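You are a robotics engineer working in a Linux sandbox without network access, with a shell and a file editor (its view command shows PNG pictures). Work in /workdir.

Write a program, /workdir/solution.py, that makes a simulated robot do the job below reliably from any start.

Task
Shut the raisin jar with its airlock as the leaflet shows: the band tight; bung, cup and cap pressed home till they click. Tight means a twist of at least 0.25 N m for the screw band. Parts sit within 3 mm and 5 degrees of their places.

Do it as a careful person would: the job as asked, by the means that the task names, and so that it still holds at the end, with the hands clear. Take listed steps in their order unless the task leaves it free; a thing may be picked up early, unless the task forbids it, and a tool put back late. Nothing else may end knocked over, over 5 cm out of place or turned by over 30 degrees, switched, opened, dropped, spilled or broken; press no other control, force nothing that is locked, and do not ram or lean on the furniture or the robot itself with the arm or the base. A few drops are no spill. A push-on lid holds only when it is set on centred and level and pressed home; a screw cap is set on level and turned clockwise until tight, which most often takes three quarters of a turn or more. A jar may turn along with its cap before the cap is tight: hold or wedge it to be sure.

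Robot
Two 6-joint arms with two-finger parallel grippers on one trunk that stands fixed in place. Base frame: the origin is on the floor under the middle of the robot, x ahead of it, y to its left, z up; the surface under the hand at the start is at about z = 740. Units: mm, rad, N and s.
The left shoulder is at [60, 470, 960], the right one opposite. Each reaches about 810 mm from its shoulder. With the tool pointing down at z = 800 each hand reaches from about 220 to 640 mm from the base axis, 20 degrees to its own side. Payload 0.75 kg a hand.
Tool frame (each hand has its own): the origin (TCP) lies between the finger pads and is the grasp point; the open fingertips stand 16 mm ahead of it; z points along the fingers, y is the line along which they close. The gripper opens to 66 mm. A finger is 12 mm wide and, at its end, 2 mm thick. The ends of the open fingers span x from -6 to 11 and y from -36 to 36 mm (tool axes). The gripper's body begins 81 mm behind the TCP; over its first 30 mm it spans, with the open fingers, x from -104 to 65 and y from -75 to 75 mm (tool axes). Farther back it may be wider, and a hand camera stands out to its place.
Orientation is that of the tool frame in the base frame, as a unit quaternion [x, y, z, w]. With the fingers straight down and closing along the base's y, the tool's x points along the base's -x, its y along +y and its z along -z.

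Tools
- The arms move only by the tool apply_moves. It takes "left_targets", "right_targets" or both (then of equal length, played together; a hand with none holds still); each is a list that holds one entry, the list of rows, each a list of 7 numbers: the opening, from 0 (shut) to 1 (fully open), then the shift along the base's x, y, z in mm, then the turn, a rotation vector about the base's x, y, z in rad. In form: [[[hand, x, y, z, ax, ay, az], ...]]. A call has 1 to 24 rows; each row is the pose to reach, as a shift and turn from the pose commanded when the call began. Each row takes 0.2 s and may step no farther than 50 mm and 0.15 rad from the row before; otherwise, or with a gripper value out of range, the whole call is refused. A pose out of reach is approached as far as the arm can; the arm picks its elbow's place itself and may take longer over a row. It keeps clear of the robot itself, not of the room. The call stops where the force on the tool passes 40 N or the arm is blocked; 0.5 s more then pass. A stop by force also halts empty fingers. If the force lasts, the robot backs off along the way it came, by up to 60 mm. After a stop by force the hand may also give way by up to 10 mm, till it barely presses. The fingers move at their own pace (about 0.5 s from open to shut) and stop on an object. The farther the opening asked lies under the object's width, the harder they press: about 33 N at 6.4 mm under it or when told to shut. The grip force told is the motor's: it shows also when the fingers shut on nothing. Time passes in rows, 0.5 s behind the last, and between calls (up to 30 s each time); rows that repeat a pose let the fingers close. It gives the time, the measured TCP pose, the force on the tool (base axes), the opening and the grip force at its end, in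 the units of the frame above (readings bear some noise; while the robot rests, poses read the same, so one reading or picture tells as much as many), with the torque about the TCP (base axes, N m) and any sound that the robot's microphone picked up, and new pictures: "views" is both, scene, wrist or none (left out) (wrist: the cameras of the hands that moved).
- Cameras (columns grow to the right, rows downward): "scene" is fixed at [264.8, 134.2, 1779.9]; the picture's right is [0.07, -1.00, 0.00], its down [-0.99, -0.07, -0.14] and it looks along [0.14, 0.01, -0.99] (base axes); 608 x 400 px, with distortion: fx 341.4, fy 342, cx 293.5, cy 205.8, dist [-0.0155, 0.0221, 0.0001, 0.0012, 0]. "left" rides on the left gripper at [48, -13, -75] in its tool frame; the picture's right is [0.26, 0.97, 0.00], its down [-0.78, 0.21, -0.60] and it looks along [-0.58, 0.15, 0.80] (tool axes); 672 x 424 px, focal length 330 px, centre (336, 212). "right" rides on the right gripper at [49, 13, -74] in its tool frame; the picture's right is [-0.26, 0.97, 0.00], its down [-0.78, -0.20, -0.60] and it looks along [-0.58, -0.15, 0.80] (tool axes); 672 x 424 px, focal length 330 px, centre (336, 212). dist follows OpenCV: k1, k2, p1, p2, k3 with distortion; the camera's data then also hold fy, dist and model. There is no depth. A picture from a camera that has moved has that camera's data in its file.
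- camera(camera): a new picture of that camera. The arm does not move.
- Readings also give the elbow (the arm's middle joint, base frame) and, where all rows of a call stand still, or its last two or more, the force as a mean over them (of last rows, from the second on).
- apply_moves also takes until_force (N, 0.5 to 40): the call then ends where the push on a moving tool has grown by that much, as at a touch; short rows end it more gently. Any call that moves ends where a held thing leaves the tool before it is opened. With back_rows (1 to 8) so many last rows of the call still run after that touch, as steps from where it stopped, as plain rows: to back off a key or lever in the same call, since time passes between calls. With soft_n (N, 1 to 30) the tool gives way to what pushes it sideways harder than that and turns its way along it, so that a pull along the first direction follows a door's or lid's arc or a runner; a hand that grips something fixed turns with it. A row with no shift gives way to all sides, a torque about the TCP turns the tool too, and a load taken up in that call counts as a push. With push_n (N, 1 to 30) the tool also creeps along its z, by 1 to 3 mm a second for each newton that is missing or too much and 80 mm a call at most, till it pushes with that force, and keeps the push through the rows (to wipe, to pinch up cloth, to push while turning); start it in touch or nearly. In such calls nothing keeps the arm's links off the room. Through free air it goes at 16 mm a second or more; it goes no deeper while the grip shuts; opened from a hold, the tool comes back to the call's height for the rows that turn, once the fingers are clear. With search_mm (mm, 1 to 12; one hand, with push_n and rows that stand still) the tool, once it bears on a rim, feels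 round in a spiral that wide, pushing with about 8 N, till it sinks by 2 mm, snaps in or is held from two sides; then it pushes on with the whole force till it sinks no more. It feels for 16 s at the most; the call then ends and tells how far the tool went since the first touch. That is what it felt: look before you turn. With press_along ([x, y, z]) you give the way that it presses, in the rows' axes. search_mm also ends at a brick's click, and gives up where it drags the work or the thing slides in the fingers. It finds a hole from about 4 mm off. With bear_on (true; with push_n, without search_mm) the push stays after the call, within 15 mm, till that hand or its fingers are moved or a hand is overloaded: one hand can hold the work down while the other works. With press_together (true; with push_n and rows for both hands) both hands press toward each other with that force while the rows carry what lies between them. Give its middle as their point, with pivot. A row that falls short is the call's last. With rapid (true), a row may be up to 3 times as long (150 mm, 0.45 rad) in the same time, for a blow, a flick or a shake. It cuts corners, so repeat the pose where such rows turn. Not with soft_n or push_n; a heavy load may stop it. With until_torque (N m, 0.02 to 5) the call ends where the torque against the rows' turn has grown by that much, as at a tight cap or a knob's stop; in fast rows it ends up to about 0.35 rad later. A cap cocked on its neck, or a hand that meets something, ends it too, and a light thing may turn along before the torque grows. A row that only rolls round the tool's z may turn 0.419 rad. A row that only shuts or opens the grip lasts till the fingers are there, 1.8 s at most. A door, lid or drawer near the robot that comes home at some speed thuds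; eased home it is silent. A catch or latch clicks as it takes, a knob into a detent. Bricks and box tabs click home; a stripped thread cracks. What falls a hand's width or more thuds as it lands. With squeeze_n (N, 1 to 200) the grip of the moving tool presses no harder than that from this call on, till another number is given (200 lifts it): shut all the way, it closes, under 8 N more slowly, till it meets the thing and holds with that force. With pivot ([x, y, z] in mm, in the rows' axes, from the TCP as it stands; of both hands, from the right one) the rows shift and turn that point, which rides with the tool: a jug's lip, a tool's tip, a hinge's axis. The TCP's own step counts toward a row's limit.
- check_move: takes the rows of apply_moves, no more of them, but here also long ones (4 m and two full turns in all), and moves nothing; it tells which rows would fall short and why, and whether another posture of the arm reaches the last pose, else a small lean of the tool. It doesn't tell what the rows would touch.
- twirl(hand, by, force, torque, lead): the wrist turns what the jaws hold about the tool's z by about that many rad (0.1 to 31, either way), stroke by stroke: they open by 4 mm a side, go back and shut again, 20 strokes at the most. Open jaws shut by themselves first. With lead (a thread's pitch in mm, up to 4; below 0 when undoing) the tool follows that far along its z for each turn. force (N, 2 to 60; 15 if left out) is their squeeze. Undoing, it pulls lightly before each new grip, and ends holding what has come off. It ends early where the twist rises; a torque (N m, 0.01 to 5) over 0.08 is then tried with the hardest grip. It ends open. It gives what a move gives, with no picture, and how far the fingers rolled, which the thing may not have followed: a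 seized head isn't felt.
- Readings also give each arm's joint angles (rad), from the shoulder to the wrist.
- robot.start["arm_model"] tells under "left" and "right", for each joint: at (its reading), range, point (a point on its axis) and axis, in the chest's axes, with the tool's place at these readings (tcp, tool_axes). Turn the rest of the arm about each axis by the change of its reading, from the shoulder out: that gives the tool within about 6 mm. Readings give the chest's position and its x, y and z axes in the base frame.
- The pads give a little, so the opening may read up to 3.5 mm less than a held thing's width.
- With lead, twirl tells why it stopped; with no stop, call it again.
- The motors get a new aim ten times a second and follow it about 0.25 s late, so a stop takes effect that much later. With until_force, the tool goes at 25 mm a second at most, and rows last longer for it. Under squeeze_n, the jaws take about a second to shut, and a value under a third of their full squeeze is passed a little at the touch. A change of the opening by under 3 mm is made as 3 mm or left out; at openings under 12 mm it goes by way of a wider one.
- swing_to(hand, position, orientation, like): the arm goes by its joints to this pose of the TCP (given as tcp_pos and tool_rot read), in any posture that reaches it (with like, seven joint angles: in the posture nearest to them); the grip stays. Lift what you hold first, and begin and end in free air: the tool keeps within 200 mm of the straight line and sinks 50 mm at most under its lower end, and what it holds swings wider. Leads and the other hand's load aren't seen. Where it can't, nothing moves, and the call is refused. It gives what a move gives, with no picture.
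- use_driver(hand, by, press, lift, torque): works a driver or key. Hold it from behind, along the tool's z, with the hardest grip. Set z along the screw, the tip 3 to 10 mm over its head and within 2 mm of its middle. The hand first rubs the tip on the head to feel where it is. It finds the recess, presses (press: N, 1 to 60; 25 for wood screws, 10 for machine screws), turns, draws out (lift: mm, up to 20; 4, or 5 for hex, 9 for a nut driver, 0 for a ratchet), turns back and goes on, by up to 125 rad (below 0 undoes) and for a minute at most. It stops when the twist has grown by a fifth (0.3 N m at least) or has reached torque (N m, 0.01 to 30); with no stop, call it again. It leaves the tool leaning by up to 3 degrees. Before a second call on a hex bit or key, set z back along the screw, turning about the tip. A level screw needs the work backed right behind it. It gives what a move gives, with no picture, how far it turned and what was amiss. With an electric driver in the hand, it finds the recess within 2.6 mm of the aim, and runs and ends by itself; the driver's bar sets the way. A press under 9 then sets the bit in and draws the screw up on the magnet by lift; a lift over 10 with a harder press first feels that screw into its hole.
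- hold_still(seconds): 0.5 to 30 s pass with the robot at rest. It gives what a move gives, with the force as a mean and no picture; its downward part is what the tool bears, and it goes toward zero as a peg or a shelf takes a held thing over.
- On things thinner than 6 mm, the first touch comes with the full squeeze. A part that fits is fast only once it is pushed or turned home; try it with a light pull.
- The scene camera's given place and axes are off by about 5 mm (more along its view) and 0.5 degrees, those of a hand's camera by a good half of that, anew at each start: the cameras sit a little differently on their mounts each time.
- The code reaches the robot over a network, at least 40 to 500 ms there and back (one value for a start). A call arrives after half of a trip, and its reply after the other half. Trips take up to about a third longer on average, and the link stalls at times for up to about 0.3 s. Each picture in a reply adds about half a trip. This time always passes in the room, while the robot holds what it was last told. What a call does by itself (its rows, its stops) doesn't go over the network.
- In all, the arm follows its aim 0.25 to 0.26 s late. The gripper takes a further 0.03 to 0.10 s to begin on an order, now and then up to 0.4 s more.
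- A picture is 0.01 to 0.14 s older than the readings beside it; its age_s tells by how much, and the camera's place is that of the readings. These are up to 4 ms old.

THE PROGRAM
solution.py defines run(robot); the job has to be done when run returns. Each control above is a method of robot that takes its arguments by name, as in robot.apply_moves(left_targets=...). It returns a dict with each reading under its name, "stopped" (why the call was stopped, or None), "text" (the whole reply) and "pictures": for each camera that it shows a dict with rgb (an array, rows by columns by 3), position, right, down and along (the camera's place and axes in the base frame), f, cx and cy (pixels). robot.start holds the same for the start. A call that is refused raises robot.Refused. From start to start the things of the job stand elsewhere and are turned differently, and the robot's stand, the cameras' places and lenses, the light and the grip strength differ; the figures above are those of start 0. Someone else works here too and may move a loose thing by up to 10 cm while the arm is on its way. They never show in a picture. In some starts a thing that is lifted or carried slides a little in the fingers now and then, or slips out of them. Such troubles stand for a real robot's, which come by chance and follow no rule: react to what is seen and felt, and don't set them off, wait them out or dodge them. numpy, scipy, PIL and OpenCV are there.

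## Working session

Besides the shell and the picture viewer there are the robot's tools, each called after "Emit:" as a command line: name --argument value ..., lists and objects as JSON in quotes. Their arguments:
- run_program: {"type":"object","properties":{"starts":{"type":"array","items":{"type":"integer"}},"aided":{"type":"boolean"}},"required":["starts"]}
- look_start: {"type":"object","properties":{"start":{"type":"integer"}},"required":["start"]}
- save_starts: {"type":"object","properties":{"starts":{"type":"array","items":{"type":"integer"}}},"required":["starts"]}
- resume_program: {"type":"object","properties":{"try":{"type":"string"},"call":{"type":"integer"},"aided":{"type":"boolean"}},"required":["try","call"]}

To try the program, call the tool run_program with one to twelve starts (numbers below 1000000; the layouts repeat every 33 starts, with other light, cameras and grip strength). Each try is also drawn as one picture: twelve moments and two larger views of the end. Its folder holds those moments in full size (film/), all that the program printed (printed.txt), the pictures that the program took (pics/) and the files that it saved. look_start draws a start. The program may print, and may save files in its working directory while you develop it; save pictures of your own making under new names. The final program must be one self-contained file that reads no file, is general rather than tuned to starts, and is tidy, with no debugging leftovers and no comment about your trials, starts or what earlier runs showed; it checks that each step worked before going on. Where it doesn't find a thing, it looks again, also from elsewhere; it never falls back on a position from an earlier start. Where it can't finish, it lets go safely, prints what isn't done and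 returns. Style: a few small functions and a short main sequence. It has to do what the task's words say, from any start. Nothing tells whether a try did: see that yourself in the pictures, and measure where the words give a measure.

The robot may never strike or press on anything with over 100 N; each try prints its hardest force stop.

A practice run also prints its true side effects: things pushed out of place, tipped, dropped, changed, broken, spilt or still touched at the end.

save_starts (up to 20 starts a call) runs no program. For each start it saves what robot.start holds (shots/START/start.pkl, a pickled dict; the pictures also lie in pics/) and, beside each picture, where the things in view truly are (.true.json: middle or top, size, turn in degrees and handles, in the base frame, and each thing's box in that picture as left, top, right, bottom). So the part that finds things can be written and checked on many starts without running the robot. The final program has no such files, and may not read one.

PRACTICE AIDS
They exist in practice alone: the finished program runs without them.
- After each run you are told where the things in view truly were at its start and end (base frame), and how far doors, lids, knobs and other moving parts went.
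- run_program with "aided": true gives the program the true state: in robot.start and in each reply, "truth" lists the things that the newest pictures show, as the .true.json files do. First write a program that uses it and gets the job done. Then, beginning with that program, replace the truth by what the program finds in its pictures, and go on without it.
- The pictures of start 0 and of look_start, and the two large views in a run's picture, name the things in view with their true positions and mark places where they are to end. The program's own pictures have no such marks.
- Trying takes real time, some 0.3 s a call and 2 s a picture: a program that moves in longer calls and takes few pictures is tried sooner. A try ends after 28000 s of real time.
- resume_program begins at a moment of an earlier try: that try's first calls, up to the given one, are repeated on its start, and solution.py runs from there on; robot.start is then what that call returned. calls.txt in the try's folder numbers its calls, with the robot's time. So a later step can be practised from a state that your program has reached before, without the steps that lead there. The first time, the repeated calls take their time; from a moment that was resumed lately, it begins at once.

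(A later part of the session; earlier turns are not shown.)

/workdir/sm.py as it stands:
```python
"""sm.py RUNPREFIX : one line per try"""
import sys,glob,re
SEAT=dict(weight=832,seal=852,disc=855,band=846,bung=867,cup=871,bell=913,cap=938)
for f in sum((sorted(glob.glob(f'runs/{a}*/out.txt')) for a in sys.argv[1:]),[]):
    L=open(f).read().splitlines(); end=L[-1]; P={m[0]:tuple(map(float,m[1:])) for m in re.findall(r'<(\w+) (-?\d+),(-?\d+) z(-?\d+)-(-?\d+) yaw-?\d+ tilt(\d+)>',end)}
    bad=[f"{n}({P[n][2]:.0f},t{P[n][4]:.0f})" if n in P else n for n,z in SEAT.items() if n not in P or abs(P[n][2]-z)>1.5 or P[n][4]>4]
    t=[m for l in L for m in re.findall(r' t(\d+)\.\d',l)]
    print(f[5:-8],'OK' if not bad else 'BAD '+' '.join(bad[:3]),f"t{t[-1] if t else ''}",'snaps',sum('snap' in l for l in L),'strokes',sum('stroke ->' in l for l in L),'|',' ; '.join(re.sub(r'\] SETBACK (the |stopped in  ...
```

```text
truly, at the start (base frame, mm): raisin jar middle [515.0, 8.0, 799.0], turned 113.0 degrees; stoneware weight middle [386.0, 174.0, 752.0], turned -55.0 degrees; jar seal middle [291.0, 80.0, 745.0], turned -88.0 degrees; lid disc middle [631.0, 151.0, 750.0], turned 124.0 degrees; airlock bell middle [390.0, 13.0, 755.0], turned -20.0 degrees; screw band middle [287.0, -30.0, 750.0], turned 140.0 degrees; bored bung middle [364.0, 61.0, 749.0], turned -97.0 degrees; airlock cup middle [429.0, -103.0, 756.0], turned 155.0 degrees; vent cap middle [278.0, -193.0, 746.0], turned -99.0 degrees; dried starter pack middle [335.0, 275.0, 748.0], turned -4.0 degrees; salt pack middle [445.0, 275.0, 748.0], turned 5.0 degrees; malt tin middle [545.0, 280.0, 748.0], turned -90.0 degrees; brown mailer right inner wall middle [401.0, 379.0, 741.0], turned to -0.0 degrees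 (shut 90.0, open 0.0); airlock block middle [540.0, -170.0, 750.0], turned -90.0 degrees; brown mailer right wall top middle [401.0, 412.0, 741.0], turned to -0.0 degrees (shut 90.0, open 0.0); brown mailer right outer wall middle [401.0, 446.0, 741.0], turned to -0.0 degrees (shut 90.0, open 0.0)
truly, at the end (base frame, mm): raisin jar middle [464.0, 167.0, 799.0], turned 19.0 degrees; lid disc middle [464.0, 167.0, 866.0], turned 48.0 degrees; screw band middle [464.0, 167.0, 857.0], turned -98.0 degrees; bored bung middle [464.0, 167.0, 876.0], turned -70.0 degrees; airlock cup middle [464.0, 167.0, 909.0], turned -113.0 degrees; vent cap middle [464.0, 167.0, 944.0], turned -53.0 degrees; brown mailer front wall middle [319.0, 570.0, 741.0], turned to 0.0 degrees (shut 90.0, open 0.0); brown mailer middle [401.0, 570.0, 741.0], turned -90.0 degrees; brown mailer right front ear middle [320.0, 458.0, 741.0], turned to -0.0 degrees (shut 90.0, open 0.0); brown mailer left front ear middle [320.0, 682.0, 741.0], turned to -0.0 degrees (shut 90.0, open 0.0); brown mailer right outer wall middle [401.0, 446.0, 741.0], turned to -0.0 degrees (shut 90.0, open 0.0); mill deck middle [490.0, -593.0, 758.0], turned -90.0 degrees; brown mailer left outer wall middle [401.0, 694.0, 741.0], turned to -0.0 degrees (shut 90.0, open 0.0); brown mailer right wall top middle [401.0, 412.0, 741.0], turned to -0.0 degrees (shut 90.0, open 0.0); brown mailer back wall middle [483.0, 570.0, 741.0], turned to -0.0 degrees (shut 90.0, open 0.0); brown mailer left wall top middle [401.0, 728.0, 741.0], turned to -0.0 degrees (shut 90.0, open 0.0)
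truly, parts that move: brown mailer right inner wall turns from 90 (shut) to 0 (open) degrees: -0 at the start, -0 to -0 on the way, -0 at the end; brown mailer right wall top turns from 90 (shut) to 0 (open) degrees: -0 at the start, -0 to -0 on the way, -0 at the end; brown mailer right outer wall turns from 90 (shut) to 0 (open) degrees: -0 at the start, -0 to -0 on the way, -0 at the end; brown mailer front wall turns from 90 (shut) to 0 (open) degrees: 0 at the start, 0 to 0 on the way, 0 at the end; brown mailer right front ear turns from 90 (shut) to 0 (open) degrees: -0 at the start, -0 to -0 on the way, -0 at the end; brown mailer left outer wall turns from 90 (shut) to 0 (open) degrees: -0 at the start, -0 to -0 on the way, -0 at the end; brown mailer back wall turns from 90 (shut) to 0 (open) degrees: -0 at the start, -0 to -0 on the way, -0 at the end; brown mailer left front ear turns from 90 (shut) to 0 (open) degrees: -0 at the start, -0 to -0 on the way, -0 at the end
the band is no longer there

start 58: the program ran to its end; ended at 987 s after 609 calls; force stops 0; side effects: none; picture: runs/030_start58/film.png
truly, at the start (base frame, mm): raisin jar middle [431.0, -39.0, 799.0], turned -12.0 degrees; stoneware weight middle [561.0, 138.0, 752.0], turned 20.0 degrees; jar seal middle [399.0, -195.0, 745.0], turned 76.0 degrees; lid disc middle [335.0, 63.0, 750.0], turned -72.0 degrees; airlock bell middle [407.0, -117.0, 755.0], turned -49.0 degrees; screw band middle [544.0, 29.0, 750.0], turned 169.0 degrees; bored bung middle [412.0, 91.0, 749.0], turned -126.0 degrees; airlock cup middle [568.0, -52.0, 756.0], turned -178.0 degrees; vent cap middle [324.0, -168.0, 746.0], turned 25.0 degrees; dried starter pack middle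 [335.0, 275.0, 748.0], turned -4.0 degrees; salt pack middle [445.0, 275.0, 748.0], turned 5.0 degrees; malt tin middle [545.0, 280.0, 748.0], turned -90.0 degrees; brown mailer right inner wall middle [401.0, 379.0, 741.0], turned to -0.0 degrees (shut 90.0, open 0.0); brown mailer right wall top middle [401.0, 412.0, 741.0], turned to -0.0 degrees (shut 90.0, open 0.0); airlock block middle [540.0, -170.0, 750.0], turned -90.0 degrees; brown mailer right outer wall middle [401.0, 446.0, 741.0], turned to -0.0 degrees (shut 90.0, open 0.0)
truly, at the end (base frame, mm): raisin jar middle [295.0, -71.0, 799.0], turned -62.0 degrees; stoneware weight middle [297.0, -69.0, 844.0], turned -61.0 degrees; lid disc middle [296.0, -70.0, 866.0], turned -126.0 degrees; airlock bell middle [294.0, -68.0, 928.0], turned -49.0 degrees; screw band middle [295.0, -71.0, 857.0], turned -104.0 degrees; bored bung middle [296.0, -70.0, 876.0], turned -125.0 degrees; airlock cup middle [296.0, -70.0, 909.0], turned -95.0 degrees; vent cap middle [296.0, -70.0, 944.0], turned 84.0 degrees; brown mailer front wall middle [319.0, 570.0, 741.0], turned to 0.0 degrees (shut 90.0, open 0.0); brown mailer right front ear middle [320.0, 458.0, 741.0], turned to -0.0 degrees (shut 90.0, open 0.0); brown mailer middle [401.0, 570.0, 741.0], turned -90.0 degrees; brown mailer left front ear middle [320.0, 682.0, 741.0], turned to -0.0 degrees (shut 90.0, open 0.0); brown mailer right outer wall middle [401.0, 446.0, 741.0], turned to -0.0 degrees (shut 90.0, open 0.0); brown mailer left outer wall middle [401.0, 694.0, 741.0], turned to -0.0 degrees (shut 90.0, open 0.0); mill deck middle [490.0, -593.0, 758.0], turned -90.0 degrees; brown mailer right wall top middle [401.0, 412.0, 741.0], turned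 to -0.0 degrees (shut 90.0, open 0.0)
truly, parts that move: brown mailer right inner wall turns from 90 (shut) to 0 (open) degrees: -0 at the start, -0 to -0 on the way, -0 at the end; brown mailer right wall top turns from 90 (shut) to 0 (open) degrees: -0 at the start, -0 to -0 on the way, -0 at the end; brown mailer right outer wall turns from 90 (shut) to 0 (open) degrees: -0 at the start, -0 to -0 on the way, -0 at the end; brown mailer front wall turns from 90 (shut) to 0 (open) degrees: 0 at the start, 0 to 0 on the way, 0 at the end; brown mailer right front ear turns from 90 (shut) to 0 (open) degrees: -0 at the start, -0 to -0 on the way, -0 at the end; brown mailer left front ear turns from 90 (shut) to 0 (open) degrees: -0 at the start, -0 to -0 on the way, -0 at the end; brown mailer left outer wall turns from 90 (shut) to 0 (open) degrees: -0 at the start, -0 to -0 on the way, -0 at the end; brown mailer back wall turns from 90 (shut) to 0 (open) degrees: -0 at the start, -0 to -0 on the way, -0 at the end
the band is not where it seemed to be
stopped in row 6 (left hand): the held thing left the tool

start 59: the program ran to its end; ended at 964 s after 613 calls; force stops 0; side effects: none; picture: runs/030_start59/film.png
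truly, at the start (base frame, mm): raisin jar middle [513.0, 140.0, 799.0], turned 93.0 degrees; stoneware weight middle [318.0, 183.0, 752.0], turned 69.0 degrees; jar seal middle [370.0, 4.0, 745.0], turned 80.0 degrees; lid disc middle [343.0, 286.0, 750.0], turned 93.0 degrees; airlock bell middle [563.0, -12.0, 755.0], turned -28.0 degrees; screw band middle [514.0, 247.0, 750.0], turned 105.0 degrees; bored bung middle [274.0, -31.0, 749.0], turned -28.0 degrees; airlock cup middle [633.0, 25.0, 756.0], turned -143.0 degrees; vent cap middle [312.0, -108.0, 746.0], turned 95.0 degrees; airlock block middle [540.0, -70.0, 750.0], turned -90.0 degrees; dried starter pack middle [335.0, 375.0, 748.0], turned -4.0 degrees; salt pack middle [445.0, 375.0, 748.0], turned 5.0 degrees
truly, at the end (base frame, mm): raisin jar middle [381.0, 157.0, 799.0], turned 16.0 degrees; lid disc middle [381.0, 157.0, 866.0], turned 0.0 degrees; screw band middle [381.0, 157.0, 857.0], turned 171.0 degrees; bored bung middle [381.0, 157.0, 876.0], turned -47.0 degrees; airlock cup middle [381.0, 157.0, 909.0], turned 127.0 degrees; vent cap middle [381.0, 157.0, 944.0], turned 110.0 degrees; brown mailer right front ear middle [320.0, 558.0, 741.0], turned to -0.0 degrees (shut 90.0, open 0.0); brown mailer right outer wall middle [401.0, 546.0, 741.0], turned to -0.0 degrees (shut 90.0, open 0.0); brown mailer front wall middle [319.0, 670.0, 741.0], turned to 0.0 degrees (shut 90.0, open 0.0); brown mailer right wall top middle [401.0, 512.0, 741.0], turned to -0.0 degrees (shut 90.0, open 0.0); brown mailer right inner wall middle [401.0, 479.0, 741.0], turned to -0.0 degrees (shut 90.0, open 0.0); brown mailer middle [401.0, 670.0, 741.0], turned -90.0 degrees; mill deck middle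 [490.0, -493.0, 758.0], turned -90.0 degrees; dried starter pack middle [335.0, 375.0, 748.0], turned -4.0 degrees; brown mailer right back ear middle [482.0, 558.0, 741.0], turned to 0.0 degrees (shut 90.0, open 0.0); brown mailer back wall middle [483.0, 670.0, 741.0], turned to -0.0 degrees (shut 90.0, open 0.0)
truly, parts that move: brown mailer right front ear turns from 90 (shut) to 0 (open) degrees: -0 at the start, -0 to -0 on the way, -0 at the end; brown mailer right outer wall turns from 90 (shut) to 0 (open) degrees: -0 at the start, -0 to -0 on the way, -0 at the end; brown mailer right wall top turns from 90 (shut) to 0 (open) degrees: -0 at the start, -0 to -0 on the way, -0 at the end; brown mailer front wall turns from 90 (shut) to 0 (open) degrees: 0 at the start, 0 to 0 on the way, 0 at the end; brown mailer right inner wall turns from 90 (shut) to 0 (open) degrees: -0 at the start, -0 to -0 on the way, -0 at the end; brown mailer right back ear turns from 90 (shut) to 0 (open) degrees: 0 at the start, 0 to 0 on the way, 0 at the end; brown mailer right lid wing turns from 90 (shut) to 0 (open) degrees: 0 at the start, 0 to 0 on the way, 0 at the end; brown mailer back wall turns from 90 (shut) to 0 (open) degrees: -0 at the start, -0 to -0 on the way, -0 at the end
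the cup is no longer there

start 60: the program ran to its end; ended at 1123 s after 551 calls; force stops 0; side effects: none; picture: runs/030_start60/film.png
truly, at the start (base frame, mm): raisin jar middle [518.0, 58.0, 799.0], turned -21.0 degrees; stoneware weight middle [346.0, -59.0, 752.0], turned 168.0 degrees; jar seal middle [397.0, 145.0, 745.0], turned -170.0 degrees; lid disc middle [547.0, 184.0, 750.0], turned 30.0 degrees; airlock bell middle [276.0, 72.0, 755.0], turned 13.0 degrees; screw band middle [437.0, -130.0, 750.0], turned -46.0 degrees; bored bung middle [420.0, -33.0, 749.0], turned -98.0 degrees; airlock cup middle [363.0, 24.0, 756.0], turned 174.0 degrees; vent cap middle [265.0, -131.0, 746.0], turned 12.0 degrees; dried starter pack middle [335.0, 325.0, 748.0], turned -4.0 degrees; salt pack middle [445.0, 325.0, 748.0], turned 5.0 degrees; malt tin middle [545.0, 330.0, 748.0], turned -90.0 degrees; brown mailer right inner wall middle [401.0, 429.0, 741.0], turned to -0.0 degrees (shut 90.0, open 0.0); brown mailer right wall top middle [401.0, 462.0, 741.0], turned to -0.0 degrees (shut 90.0, open 0.0); brown mailer right outer wall middle [401.0, 496.0, 741.0], turned to -0.0 degrees (shut 90.0, open 0.0); airlock block middle [540.0, -120.0, 750.0], turned -90.0 degrees
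truly, at the end (base frame, mm): raisin jar middle [411.0, 157.0, 799.0], turned -70.0 degrees; lid disc middle [412.0, 157.0, 866.0], turned -38.0 degrees; screw band middle [411.0, 157.0, 857.0], turned 60.0 degrees; bored bung middle [412.0, 157.0, 876.0], turned -81.0 degrees; airlock cup middle [412.0, 157.0, 909.0], turned 157.0 degrees; vent cap middle [412.0, 157.0, 945.0], turned 86.0 degrees; brown mailer right front ear middle [320.0, 508.0, 741.0], turned to -0.0 degrees (shut 90.0, open 0.0); brown mailer front wall middle [319.0, 620.0, 741.0], turned to 0.0 degrees (shut 90.0, open 0.0); brown mailer middle [401.0, 620.0, 741.0], turned -90.0 degrees; brown mailer right outer wall middle [401.0, 496.0, 741.0], turned to -0.0 degrees (shut 90.0, open 0.0); brown mailer right wall top middle [401.0, 462.0, 741.0], turned to -0.0 degrees (shut 90.0, open 0.0); brown mailer right inner wall middle [401.0, 429.0, 741.0], turned to -0.0 degrees (shut 90.0, open 0.0); mill deck middle [490.0, -543.0, 758.0], turned -90.0 degrees; brown mailer left front ear middle [320.0, 732.0, 741.0], turned to -0.0 degrees (shut 90.0, open 0.0); brown mailer right back ear middle [482.0, 508.0, 741.0], turned to 0.0 degrees (shut 90.0, open 0.0); brown mailer back wall middle [483.0, 620.0, 741.0], turned to -0.0 degrees (shut 90.0, open 0.0)
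truly, parts that move: brown mailer right inner wall turns from 90 (shut) to 0 (open) degrees: -0 at the start, -0 to -0 on the way, -0 at the end; brown mailer right wall top turns from 90 (shut) to 0 (open) degrees: -0 at the start, -0 to -0 on the way, -0 at the end; brown mailer right outer wall turns from 90 (shut) to 0 (open) degrees: -0 at the start, -0 to -0 on the way, -0 at the end; brown mailer right front ear turns from 90 (shut) to 0 (open) degrees: -0 at the start, -0 to -0 on the way, -0 at the end; brown mailer front wall turns from 90 (shut) to 0 (open) degrees: 0 at the start, 0 to 0 on the way, 0 at the end; brown mailer left front ear turns from 90 (shut) to 0 (open) degrees: -0 at the start, -0 to -0 on the way, -0 at the end; brown mailer right back ear turns from 90 (shut) to 0 (open) degrees: 0 at the start, 0 to 0 on the way, 0 at the end; brown mailer right lid wing turns from 90 (shut) to 0 (open) degrees: 0 at the start, 0 to 0 on the way, 0 at the end

start 61: the program ran to its end; ended at 1092 s after 590 calls; force stops 0; side effects: none; picture: runs/030_start61/film.png
truly, at the start (base frame, mm): raisin jar middle [466.0, -51.0, 799.0], turned -153.0 degrees; stoneware weight middle [320.0, 147.0, 752.0], turned -91.0 degrees; jar seal middle [289.0, -30.0, 745.0], turned 8.0 degrees; lid disc middle [545.0, 67.0, 750.0], turned 57.0 degrees; airlock bell middle [642.0, 88.0, 755.0], turned 72.0 degrees; screw band middle [309.0, -162.0, 750.0], turned -111.0 degrees; bored bung middle [446.0, 99.0, 749.0], turned -110.0 degrees; airlock cup middle [358.0, 18.0, 756.0], turned 92.0 degrees; vent cap middle [413.0, -207.0, 746.0], turned 25.0 degrees; dried starter pack middle [335.0, 275.0, 748.0], turned -4.0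 degrees; salt pack middle [445.0, 275.0, 748.0], turned 5.0 degrees; malt tin middle [545.0, 280.0, 748.0], turned -90.0 degrees; brown mailer right inner wall middle [401.0, 379.0, 741.0], turned to -0.0 degrees (shut 90.0, open 0.0); brown mailer right wall top middle [401.0, 412.0, 741.0], turned to -0.0 degrees (shut 90.0, open 0.0); airlock block middle [540.0, -170.0, 750.0], turned -90.0 degrees; brown mailer right outer wall middle [401.0, 446.0, 741.0], turned to -0.0 degrees (shut 90.0, open 0.0)
truly, at the end (base frame, mm): raisin jar middle [382.0, -130.0, 799.0], turned 151.0 degrees; stoneware weight middle [383.0, -130.0, 844.0], turned -165.0 degrees; lid disc middle [383.0, -130.0, 866.0], turned -6.0 degrees; airlock bell middle [347.0, -12.0, 755.0], turned 59.0 degrees; screw band middle [382.0, -130.0, 857.0], turned 79.0 degrees; bored bung middle [383.0, -130.0, 876.0], turned -127.0 degrees; airlock cup middle [383.0, -130.0, 909.0], turned -158.0 degrees; vent cap middle [413.0, -207.0, 746.0], turned 25.0 degrees; brown mailer front wall middle [319.0, 570.0, 741.0], turned to 0.0 degrees (shut 90.0, open 0.0); brown mailer middle [401.0, 570.0, 741.0], turned -90.0 degrees; brown mailer right front ear middle [320.0, 458.0, 741.0], turned to -0.0 degrees (shut 90.0, open 0.0); brown mailer right outer wall middle [401.0, 446.0, 741.0], turned to -0.0 degrees (shut 90.0, open 0.0); mill deck middle [490.0, -593.0, 758.0], turned -90.0 degrees; brown mailer right wall top middle [401.0, 412.0, 741.0], turned to -0.0 degrees (shut 90.0, open 0.0); brown mailer back wall middle [483.0, 570.0, 741.0], turned to -0.0 degrees (shut 90.0, open 0.0); deck rest middle [490.0, -593.0, 746.0], turned -90.0 degrees
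truly, parts that move: brown mailer right inner wall turns from 90 (shut) to 0 (open) degrees: -0 at the start, -0 to -0 on the way, -0 at the end; brown mailer right wall top turns from 90 (shut) to 0 (open) degrees: -0 at the start, -0 to -0 on the way, -0 at the end; brown mailer right outer wall turns from 90 (shut) to 0 (open) degrees: -0 at the start, -0 to -0 on the way, -0 at the end; brown mailer front wall turns from 90 (shut) to 0 (open) degrees: 0 at the start, 0 to 0 on the way, 0 at the end; brown mailer right front ear turns from 90 (shut) to 0 (open) degrees: -0 at the start, -0 to -0 on the way, -0 at the end; brown mailer back wall turns from 90 (shut) to 0 (open) degrees: -0 at the start, -0 to -0 on the way, -0 at the end; brown mailer left front ear turns from 90 (shut) to 0 (open) degrees: -0 at the start, -0 to -0 on the way, -0 at the end; brown mailer left outer wall turns from 90 (shut) to 0 (open) degrees: -0 at the start, -0 to -0 on the way, -0 at the end
the bell is not on the table
the bell is not to be seen on the jar
the bell is not to be seen on the jar
the bell is not on the table
the bell is not to be seen on the jar
the bell is not to be seen on the jar
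the bell is not on the table
the bell is not to be seen on the jar
Not done: bell, cap

start 62: the program ran to its end; ended at 1510 s after 802 calls; force stops 0; side effects: none; picture: runs/030_start62/film.png
truly, at the start (base frame, mm): raisin jar middle [573.0, -29.0, 799.0], turned 174.0 degrees; stoneware weight middle [514.0, 100.0, 752.0], turned 162.0 degrees; jar seal middle [378.0, 48.0, 745.0], turned 16.0 degrees; lid disc middle [505.0, -200.0, 750.0], turned -34.0 degrees; airlock bell middle [433.0, 173.0, 755.0], turned -60.0 degrees; screw band middle [386.0, -115.0, 750.0], turned 25.0 degrees; bored bung middle [348.0, 160.0, 749.0], turned 144.0 degrees; airlock cup middle [473.0, -46.0, 756.0], turned -104.0 degrees; vent cap middle [407.0, -213.0, 746.0], turned -165.0 degrees; dried starter pack middle [385.0, 275.0, 748.0], turned -4.0 degrees; salt pack middle [495.0, 275.0, 748.0], turned 5.0 degrees
truly, at the end (base frame, mm): raisin jar middle [349.0, -77.0, 799.0], turned 126.0 degrees; lid disc middle [349.0, -78.0, 866.0], turned -51.0 degrees; airlock bell middle [350.0, -75.0, 928.0], turned 166.0 degrees; screw band middle [349.0, -77.0, 857.0], turned -178.0 degrees; bored bung middle [349.0, -77.0, 876.0], turned 121.0 degrees; airlock cup middle [349.0, -77.0, 909.0], turned 112.0 degrees; vent cap middle [349.0, -77.0, 944.0], turned -164.0 degrees; brown mailer front wall middle [369.0, 570.0, 741.0], turned to 0.0 degrees (shut 90.0, open 0.0); brown mailer right front ear middle [370.0, 458.0, 741.0], turned to -0.0 degrees (shut 90.0, open 0.0); brown mailer left front ear middle [370.0, 682.0, 741.0], turned to -0.0 degrees (shut 90.0, open 0.0); brown mailer middle [451.0, 570.0, 741.0], turned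 -90.0 degrees; brown mailer right outer wall middle [451.0, 446.0, 741.0], turned to -0.0 degrees (shut 90.0, open 0.0); brown mailer left outer wall middle [451.0, 694.0, 741.0], turned to -0.0 degrees (shut 90.0, open 0.0); brown mailer right wall top middle [451.0, 412.0, 741.0], turned to -0.0 degrees (shut 90.0, open 0.0); mill deck middle [540.0, -593.0, 758.0], turned -90.0 degrees; brown mailer left wall top middle [451.0, 728.0, 741.0], turned to -0.0 degrees (shut 90.0, open 0.0)
truly, parts that move: brown mailer front wall turns from 90 (shut) to 0 (open) degrees: 0 at the start, 0 to 0 on the way, 0 at the end; brown mailer right front ear turns from 90 (shut) to 0 (open) degrees: -0 at the start, -0 to -0 on the way, -0 at the end; brown mailer left front ear turns from 90 (shut) to 0 (open) degrees: -0 at the start, -0 to -0 on the way, -0 at the end; brown mailer right outer wall turns from 90 (shut) to 0 (open) degrees: -0 at the start, -0 to -0 on the way, -0 at the end; brown mailer left outer wall turns from 90 (shut) to 0 (open) degrees: -0 at the start, -0 to -0 on the way, -0 at the end; brown mailer right wall top turns from 90 (shut) to 0 (open) degrees: -0 at the start, -0 to -0 on the way, -0 at the end; brown mailer right inner wall turns from 90 (shut) to 0 (open) degrees: -0 at the start, -0 to -0 on the way, -0 at the end; brown mailer right back ear turns from 90 (shut) to 0 (open) degrees: 0 at the start, 0 to 0 on the way, 0 at the end
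the fingers met something by the cup
the fingers met something by the cup
the fingers met something by the cup
the fingers met something by the cup
the fingers met something by the cup
the fingers met something by the cup
the fingers met something by the cup

start 63: the program ran to its end; ended at 1166 s after 678 calls; force stops 0; side effects: none; picture: runs/030_start63/film.png
truly, at the start (base frame, mm): raisin jar middle [443.0, -42.0, 799.0], turned 59.0 degrees; stoneware weight middle [407.0, 136.0, 752.0], turned -176.0 degrees; jar seal middle [522.0, 82.0, 745.0], turned -180.0 degrees; lid disc middle [579.0, -19.0, 750.0], turned 127.0 degrees; airlock bell middle [291.0, 28.0, 755.0], turned -166.0 degrees; screw band middle [454.0, -184.0, 750.0], turned -31.0 degrees; bored bung middle [344.0, 137.0, 749.0], turned -151.0 degrees; airlock cup middle [344.0, -200.0, 756.0], turned -14.0 degrees; vent cap middle [316.0, -107.0, 746.0], turned 60.0 degrees; dried starter pack middle [335.0, 275.0, 748.0], turned -4.0 degrees; salt pack middle [445.0, 275.0, 748.0], turned 5.0 degrees; malt tin middle [545.0, 280.0, 748.0], turned -90.0 degrees; brown mailer right inner wall middle [401.0, 379.0, 741.0], turned to -0.0 degrees (shut 90.0, open 0.0); brown mailer right wall top middle [401.0, 412.0, 741.0], turned to -0.0 degrees (shut 90.0, open 0.0); brown mailer right outer wall middle [401.0, 446.0, 741.0], turned to -0.0 degrees (shut 90.0, open 0.0); airlock block middle [540.0, -170.0, 750.0], turned -90.0 degrees
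truly, at the end (base frame, mm): raisin jar middle [350.0, 67.0, 799.0], turned 11.0 degrees; lid disc middle [349.0, 67.0, 866.0], turned 92.0 degrees; screw band middle [350.0, 67.0, 857.0], turned 125.0 degrees; bored bung middle [349.0, 67.0, 876.0], turned -97.0 degrees; airlock cup middle [349.0, 67.0, 909.0], turned -126.0 degrees; vent cap middle [349.0, 67.0, 944.0], turned 60.0 degrees; brown mailer front wall middle [319.0, 570.0, 741.0], turned to 0.0 degrees (shut 90.0, open 0.0); brown mailer middle [401.0, 570.0, 741.0], turned -90.0 degrees; brown mailer right front ear middle [320.0, 458.0, 741.0], turned to -0.0 degrees (shut 90.0, open 0.0); brown mailer left front ear middle [320.0, 682.0, 741.0], turned to -0.0 degrees (shut 90.0, open 0.0); brown mailer right outer wall middle [401.0, 446.0, 741.0], turned to -0.0 degrees (shut 90.0, open 0.0); mill deck middle [490.0, -593.0, 758.0], turned -90.0 degrees; brown mailer left outer wall middle [401.0, 694.0, 741.0], turned to -0.0 degrees (shut 90.0, open 0.0); brown mailer right wall top middle [401.0, 412.0, 741.0], turned to -0.0 degrees (shut 90.0, open 0.0); brown mailer back wall middle [483.0, 570.0, 741.0], turned to -0.0 degrees (shut 90.0, open 0.0); brown mailer left wall top middle [401.0, 728.0, 741.0], turned to -0.0 degrees (shut 90.0, open 0.0)
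truly, parts that move: brown mailer right inner wall turns from 90 (shut) to 0 (open) degrees: -0 at the start, -0 to -0 on the way, -0 at the end; brown mailer right wall top turns from 90 (shut) to 0 (open) degrees: -0 at the start, -0 to -0 on the way, -0 at the end; brown mailer right outer wall turns from 90 (shut) to 0 (open) degrees: -0 at the start, -0 to -0 on the way, -0 at the end; brown mailer front wall turns from 90 (shut) to 0 (open) degrees: 0 at the start, 0 to 0 on the way, 0 at the end; brown mailer right front ear turns from 90 (shut) to 0 (open) degrees: -0 at the start, -0 to -0 on the way, -0 at the end; brown mailer left front ear turns from 90 (shut) to 0 (open) degrees: -0 at the start, -0 to -0 on the way, -0 at the end; brown mailer left outer wall turns from 90 (shut) to 0 (open) degrees: -0 at the start, -0 to -0 on the way, -0 at the end; brown mailer right back ear turns from 90 (shut) to 0 (open) degrees: 0 at the start, 0 to 0 on the way, 0 at the end

start 64: the program ran to its end; ended at 1151 s after 679 calls; force stops 0; side effects: none; picture: runs/030_start64/film.png
truly, at the start (base frame, mm): raisin jar middle [601.0, 272.0, 799.0], turned 153.0 degrees; stoneware weight middle [542.0, 47.0, 752.0], turned 125.0 degrees; jar seal middle [665.0, 144.0, 745.0], turned -81.0 degrees; lid disc middle [435.0, 190.0, 750.0], turned -55.0 degrees; airlock bell middle [489.0, -121.0, 755.0], turned -60.0 degrees; screw band middle [426.0, -82.0, 750.0], turned -90.0 degrees; bored bung middle [540.0, 126.0, 749.0], turned -136.0 degrees; airlock cup middle [673.0, -64.0, 756.0], turned 135.0 degrees; vent cap middle [430.0, 26.0, 746.0], turned 111.0 degrees; airlock block middle [590.0, -70.0, 750.0], turned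 -90.0 degrees; dried starter pack middle [385.0, 375.0, 748.0], turned -4.0 degrees
truly, at the end (base frame, mm): raisin jar middle [481.0, 294.0, 799.0], turned 64.0 degrees; stoneware weight middle [481.0, 292.0, 844.0], turned 17.0 degrees; lid disc middle [481.0, 294.0, 866.0], turned -95.0 degrees; airlock bell middle [489.0, -121.0, 755.0], turned -60.0 degrees; screw band middle [481.0, 294.0, 857.0], turned 28.0 degrees; bored bung middle [481.0, 294.0, 876.0], turned -144.0 degrees; airlock cup middle [687.0, -56.0, 756.0], turned 31.0 degrees; vent cap middle [430.0, 26.0, 746.0], turned 111.0 degrees; brown mailer right inner wall middle [451.0, 479.0, 741.0], turned to -0.0 degrees (shut 90.0, open 0.0); dried starter pack middle [385.0, 375.0, 748.0], turned -4.0 degrees; mill deck middle [540.0, -492.0, 758.0], turned -90.0 degrees; salt pack middle [495.0, 375.0, 748.0], turned 5.0 degrees
truly, parts that move: brown mailer right front ear turns from 90 (shut) to 0 (open) degrees: -0 at the start, -0 to -0 on the way, -0 at the end; brown mailer front wall turns from 90 (shut) to 0 (open) degrees: 0 at the start, 0 to 0 on the way, 0 at the end; brown mailer right outer wall turns from 90 (shut) to 0 (open) degrees: -0 at the start, -0 to -0 on the way, -0 at the end; brown mailer right wall top turns from 90 (shut) to 0 (open) degrees: -0 at the start, -0 to -0 on the way, -0 at the end; brown mailer right inner wall turns from 90 (shut) to 0 (open) degrees: -0 at the start, -0 to -0 on the way, -0 at the end; brown mailer right back ear turns from 90 (shut) to 0 (open) degrees: 0 at the start, 0 to 0 on the way, 0 at the end; brown mailer right lid wing turns from 90 (shut) to 0 (open) degrees: 0 at the start, 0 to 0 on the way, 0 at the end; brown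 mailer back wall turns from 90 (shut) to 0 (open) degrees: -0 at the start, -0 to -0 on the way, -0 at the end
stopped in row 5 (left hand): the held thing left the tool
the cup is no longer there
the fingers met something by the cup
the fingers met something by the cup
the fingers met something by the cup
stopped in row 1 (right hand): the held thing left the tool
the fingers met something by the cup
the fingers met something by the cup
the fingers missed the cup
Not done: cup, bell, cap

start 65: the program ran to its end; ended at 1217 s after 787 calls; force stops 0; side effects: none; picture: runs/030_start65/film.png
truly, at the start (base frame, mm): raisin jar middle [464.0, 97.0, 799.0], turned 11.0 degrees; stoneware weight middle [555.0, 62.0, 752.0], turned -27.0 degrees; jar seal middle [361.0, -10.0, 745.0], turned -176.0 degrees; lid disc middle [408.0, 234.0, 750.0], turned -42.0 degrees; airlock bell middle [380.0, -118.0, 755.0], turned -31.0 degrees; screw band middle [297.0, 88.0, 750.0], turned -133.0 degrees; bored bung middle [309.0, -111.0, 749.0], turned 124.0 degrees; airlock cup middle [536.0, 297.0, 756.0], turned -30.0 degrees; vent cap middle [443.0, -106.0, 746.0], turned -15.0 degrees; airlock block middle [540.0, -70.0, 750.0], turned -90.0 degrees; dried starter pack middle [335.0, 375.0, 748.0], turned -4.0 degrees; salt pack middle [445.0, 375.0, 748.0], turned 5.0 degrees; mill deck middle [490.0, -492.0, 758.0], turned -90.0 degrees
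truly, at the end (base frame, mm): raisin jar middle [411.0, 152.0, 799.0], turned -53.0 degrees; lid disc middle [411.0, 152.0, 866.0], turned -91.0 degrees; screw band middle [411.0, 152.0, 857.0], turned -8.0 degrees; bored bung middle [411.0, 152.0, 876.0], turned 129.0 degrees; airlock cup middle [411.0, 152.0, 909.0], turned 113.0 degrees; vent cap middle [411.0, 152.0, 944.0], turned 17.0 degrees; brown mailer right front ear middle [320.0, 558.0, 741.0], turned to -0.0 degrees (shut 90.0, open 0.0); brown mailer right outer wall middle [401.0, 546.0, 741.0], turned to -0.0 degrees (shut 90.0, open 0.0); brown mailer front wall middle [319.0, 670.0, 741.0], turned to 0.0 degrees (shut 90.0, open 0.0); brown mailer right wall top middle [401.0, 512.0, 741.0], turned to -0.0 degrees (shut 90.0, open 0.0); brown mailer right inner wall middle [401.0, 479.0, 741.0], turned to -0.0 degrees (shut 90.0, open 0.0); brown mailer middle [401.0, 670.0, 741.0], turned -90.0 degrees; mill deck middle [490.0, -492.0, 758.0], turned -90.0 degrees; dried starter pack middle [335.0, 375.0, 748.0], turned -4.0 degrees; brown mailer right back ear middle [481.0, 558.0, 741.0], turned to 0.0 degrees (shut 90.0, open 0.0); brown mailer back wall middle [483.0, 670.0, 741.0], turned to -0.0 degrees (shut 90.0, open 0.0)
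truly, parts that move: brown mailer right front ear turns from 90 (shut) to 0 (open) degrees: -0 at the start, -0 to -0 on the way, -0 at the end; brown mailer right outer wall turns from 90 (shut) to 0 (open) degrees: -0 at the start, -0 to -0 on the way, -0 at the end; brown mailer front wall turns from 90 (shut) to 0 (open) degrees: 0 at the start, 0 to 0 on the way, 0 at the end; brown mailer right wall top turns from 90 (shut) to 0 (open) degrees: -0 at the start, -0 to -0 on the way, -0 at the end; brown mailer right inner wall turns from 90 (shut) to 0 (open) degrees: -0 at the start, -0 to -0 on the way, -0 at the end; brown mailer right back ear turns from 90 (shut) to 0 (open) degrees: 0 at the start, 0 to 0 on the way, 0 at the end; brown mailer back wall turns from 90 (shut) to 0 (open) degrees: -0 at the start, -0 to -0 on the way, -0 at the end; brown mailer right lid wing turns from 90 (shut) to 0 (open) degrees: 0 at the start, 0 to 0 on the way, 0 at the end
the jar is not where it was
the jar is not where it was
the jar is not where it was
```

```bash
cd /workdir && python sm.py 030 && wc -l src/*.py && ls
```

```text
030_start41 OK t1085 snaps 3 strokes 7 | 
030_start43 BAD cup(737,t90) bell(740,t0) cap(740,t0) t892 snaps 1 strokes 3 | 416 jar is not where it was ; 458 jar is not where it was ; 498 jar is not where it was ; 514 cup cannot be reached ; 515 cup cannot be reached ; 516 cup cannot be reached ; 517 cup cannot be reached ; 518 cup cannot be reached
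030_start56 OK t993 snaps 3 strokes 7 | 
030_start57 OK t994 snaps 3 strokes 6 | 209 band is no longer there
030_start58 OK t978 snaps 3 strokes 5 | 213 band is not where it seemed to be ; 410 (left hand): the held thing left the tool
030_start59 OK t956 snaps 3 strokes 6 | 403 cup is no longer there
030_start60 OK t1114 snaps 3 strokes 3 | 
030_start61 BAD bell(740,t0) cap(740,t0) t873 snaps 2 strokes 3 | 516 bell is not on the table ; 522 bell is not to be seen on the jar ; 530 bell is not to be seen on the jar ; 549 bell is not on the table ; 555 bell is not to be seen on the jar ; 563 bell is not to be seen on the jar ; 582 bell is not on the table ; 588 bell is not to be seen on the jar
030_start62 OK t1500 snaps 3 strokes 5 | 514 fingers met something by the cup ; 534 fingers met something by the cup ; 555 fingers met something by the cup ; 570 fingers met something by the cup ; 590 fingers met something by the cup ; 615 fingers met something by the cup ; 632 fingers met something by the cup
030_start63 OK t1158 snaps 3 strokes 4 | 
030_start64 BAD cup(734,t90) bell(740,t0) cap(740,t0) t1141 snaps 1 strokes 6 | 42 (left hand): the held thing left the tool ; 502 cup is no longer there ; 526 fingers met something by the cup ; 548 fingers met something by the cup ; 566 fingers met something by the cup ; 582 (right hand): the held thing left the tool ; 631 fingers met something by the cup ; 654 fingers met something by the cup ; 676 finger
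030_start65 OK t1209 snaps 3 strokes 5 | 550 jar is not where it was ; 579 jar is not where it was ; 614 jar is not where it was
  161 src/a_motion.py
   24 src/b_parts.py
   53 src/c_view.py
   49 src/d_find.py
  131 src/e_fit.py
   60 src/f_hand.py
   74 src/g_plan.py
  128 src/h_bench.py
  261 src/i_grasp.py
  340 src/j_steps.py
 1281 total
__pycache__
ba.py
ba2.py
ba3.py
be.py
build.sh
c1.py
c2.py
c3.py
c4.py
c5.py
c6.py
dry.py
dry.sh
ed.py
ev.py
ex1.py
ex2.py
ex3.py
ex4.py
ex5.py
fing.py
fing2.py
harness.py
kin.py
lay.py
lg.sh
lib.py
lib0.py
off.py
old
pic.py
pics
refit.py
refits.py
replay.py
runs
sheet.py
shots
show.py
sm.py
solution.py
src
start0
sv.py
t1.py
t10.py
t12.py
t13.py
t14.py
t15.py
t16.py
t2.py
t3.py
t4.py
t5.py
t6.py
t7.py
t8.py
t9.py
tmp
tp.py
vis.py
```

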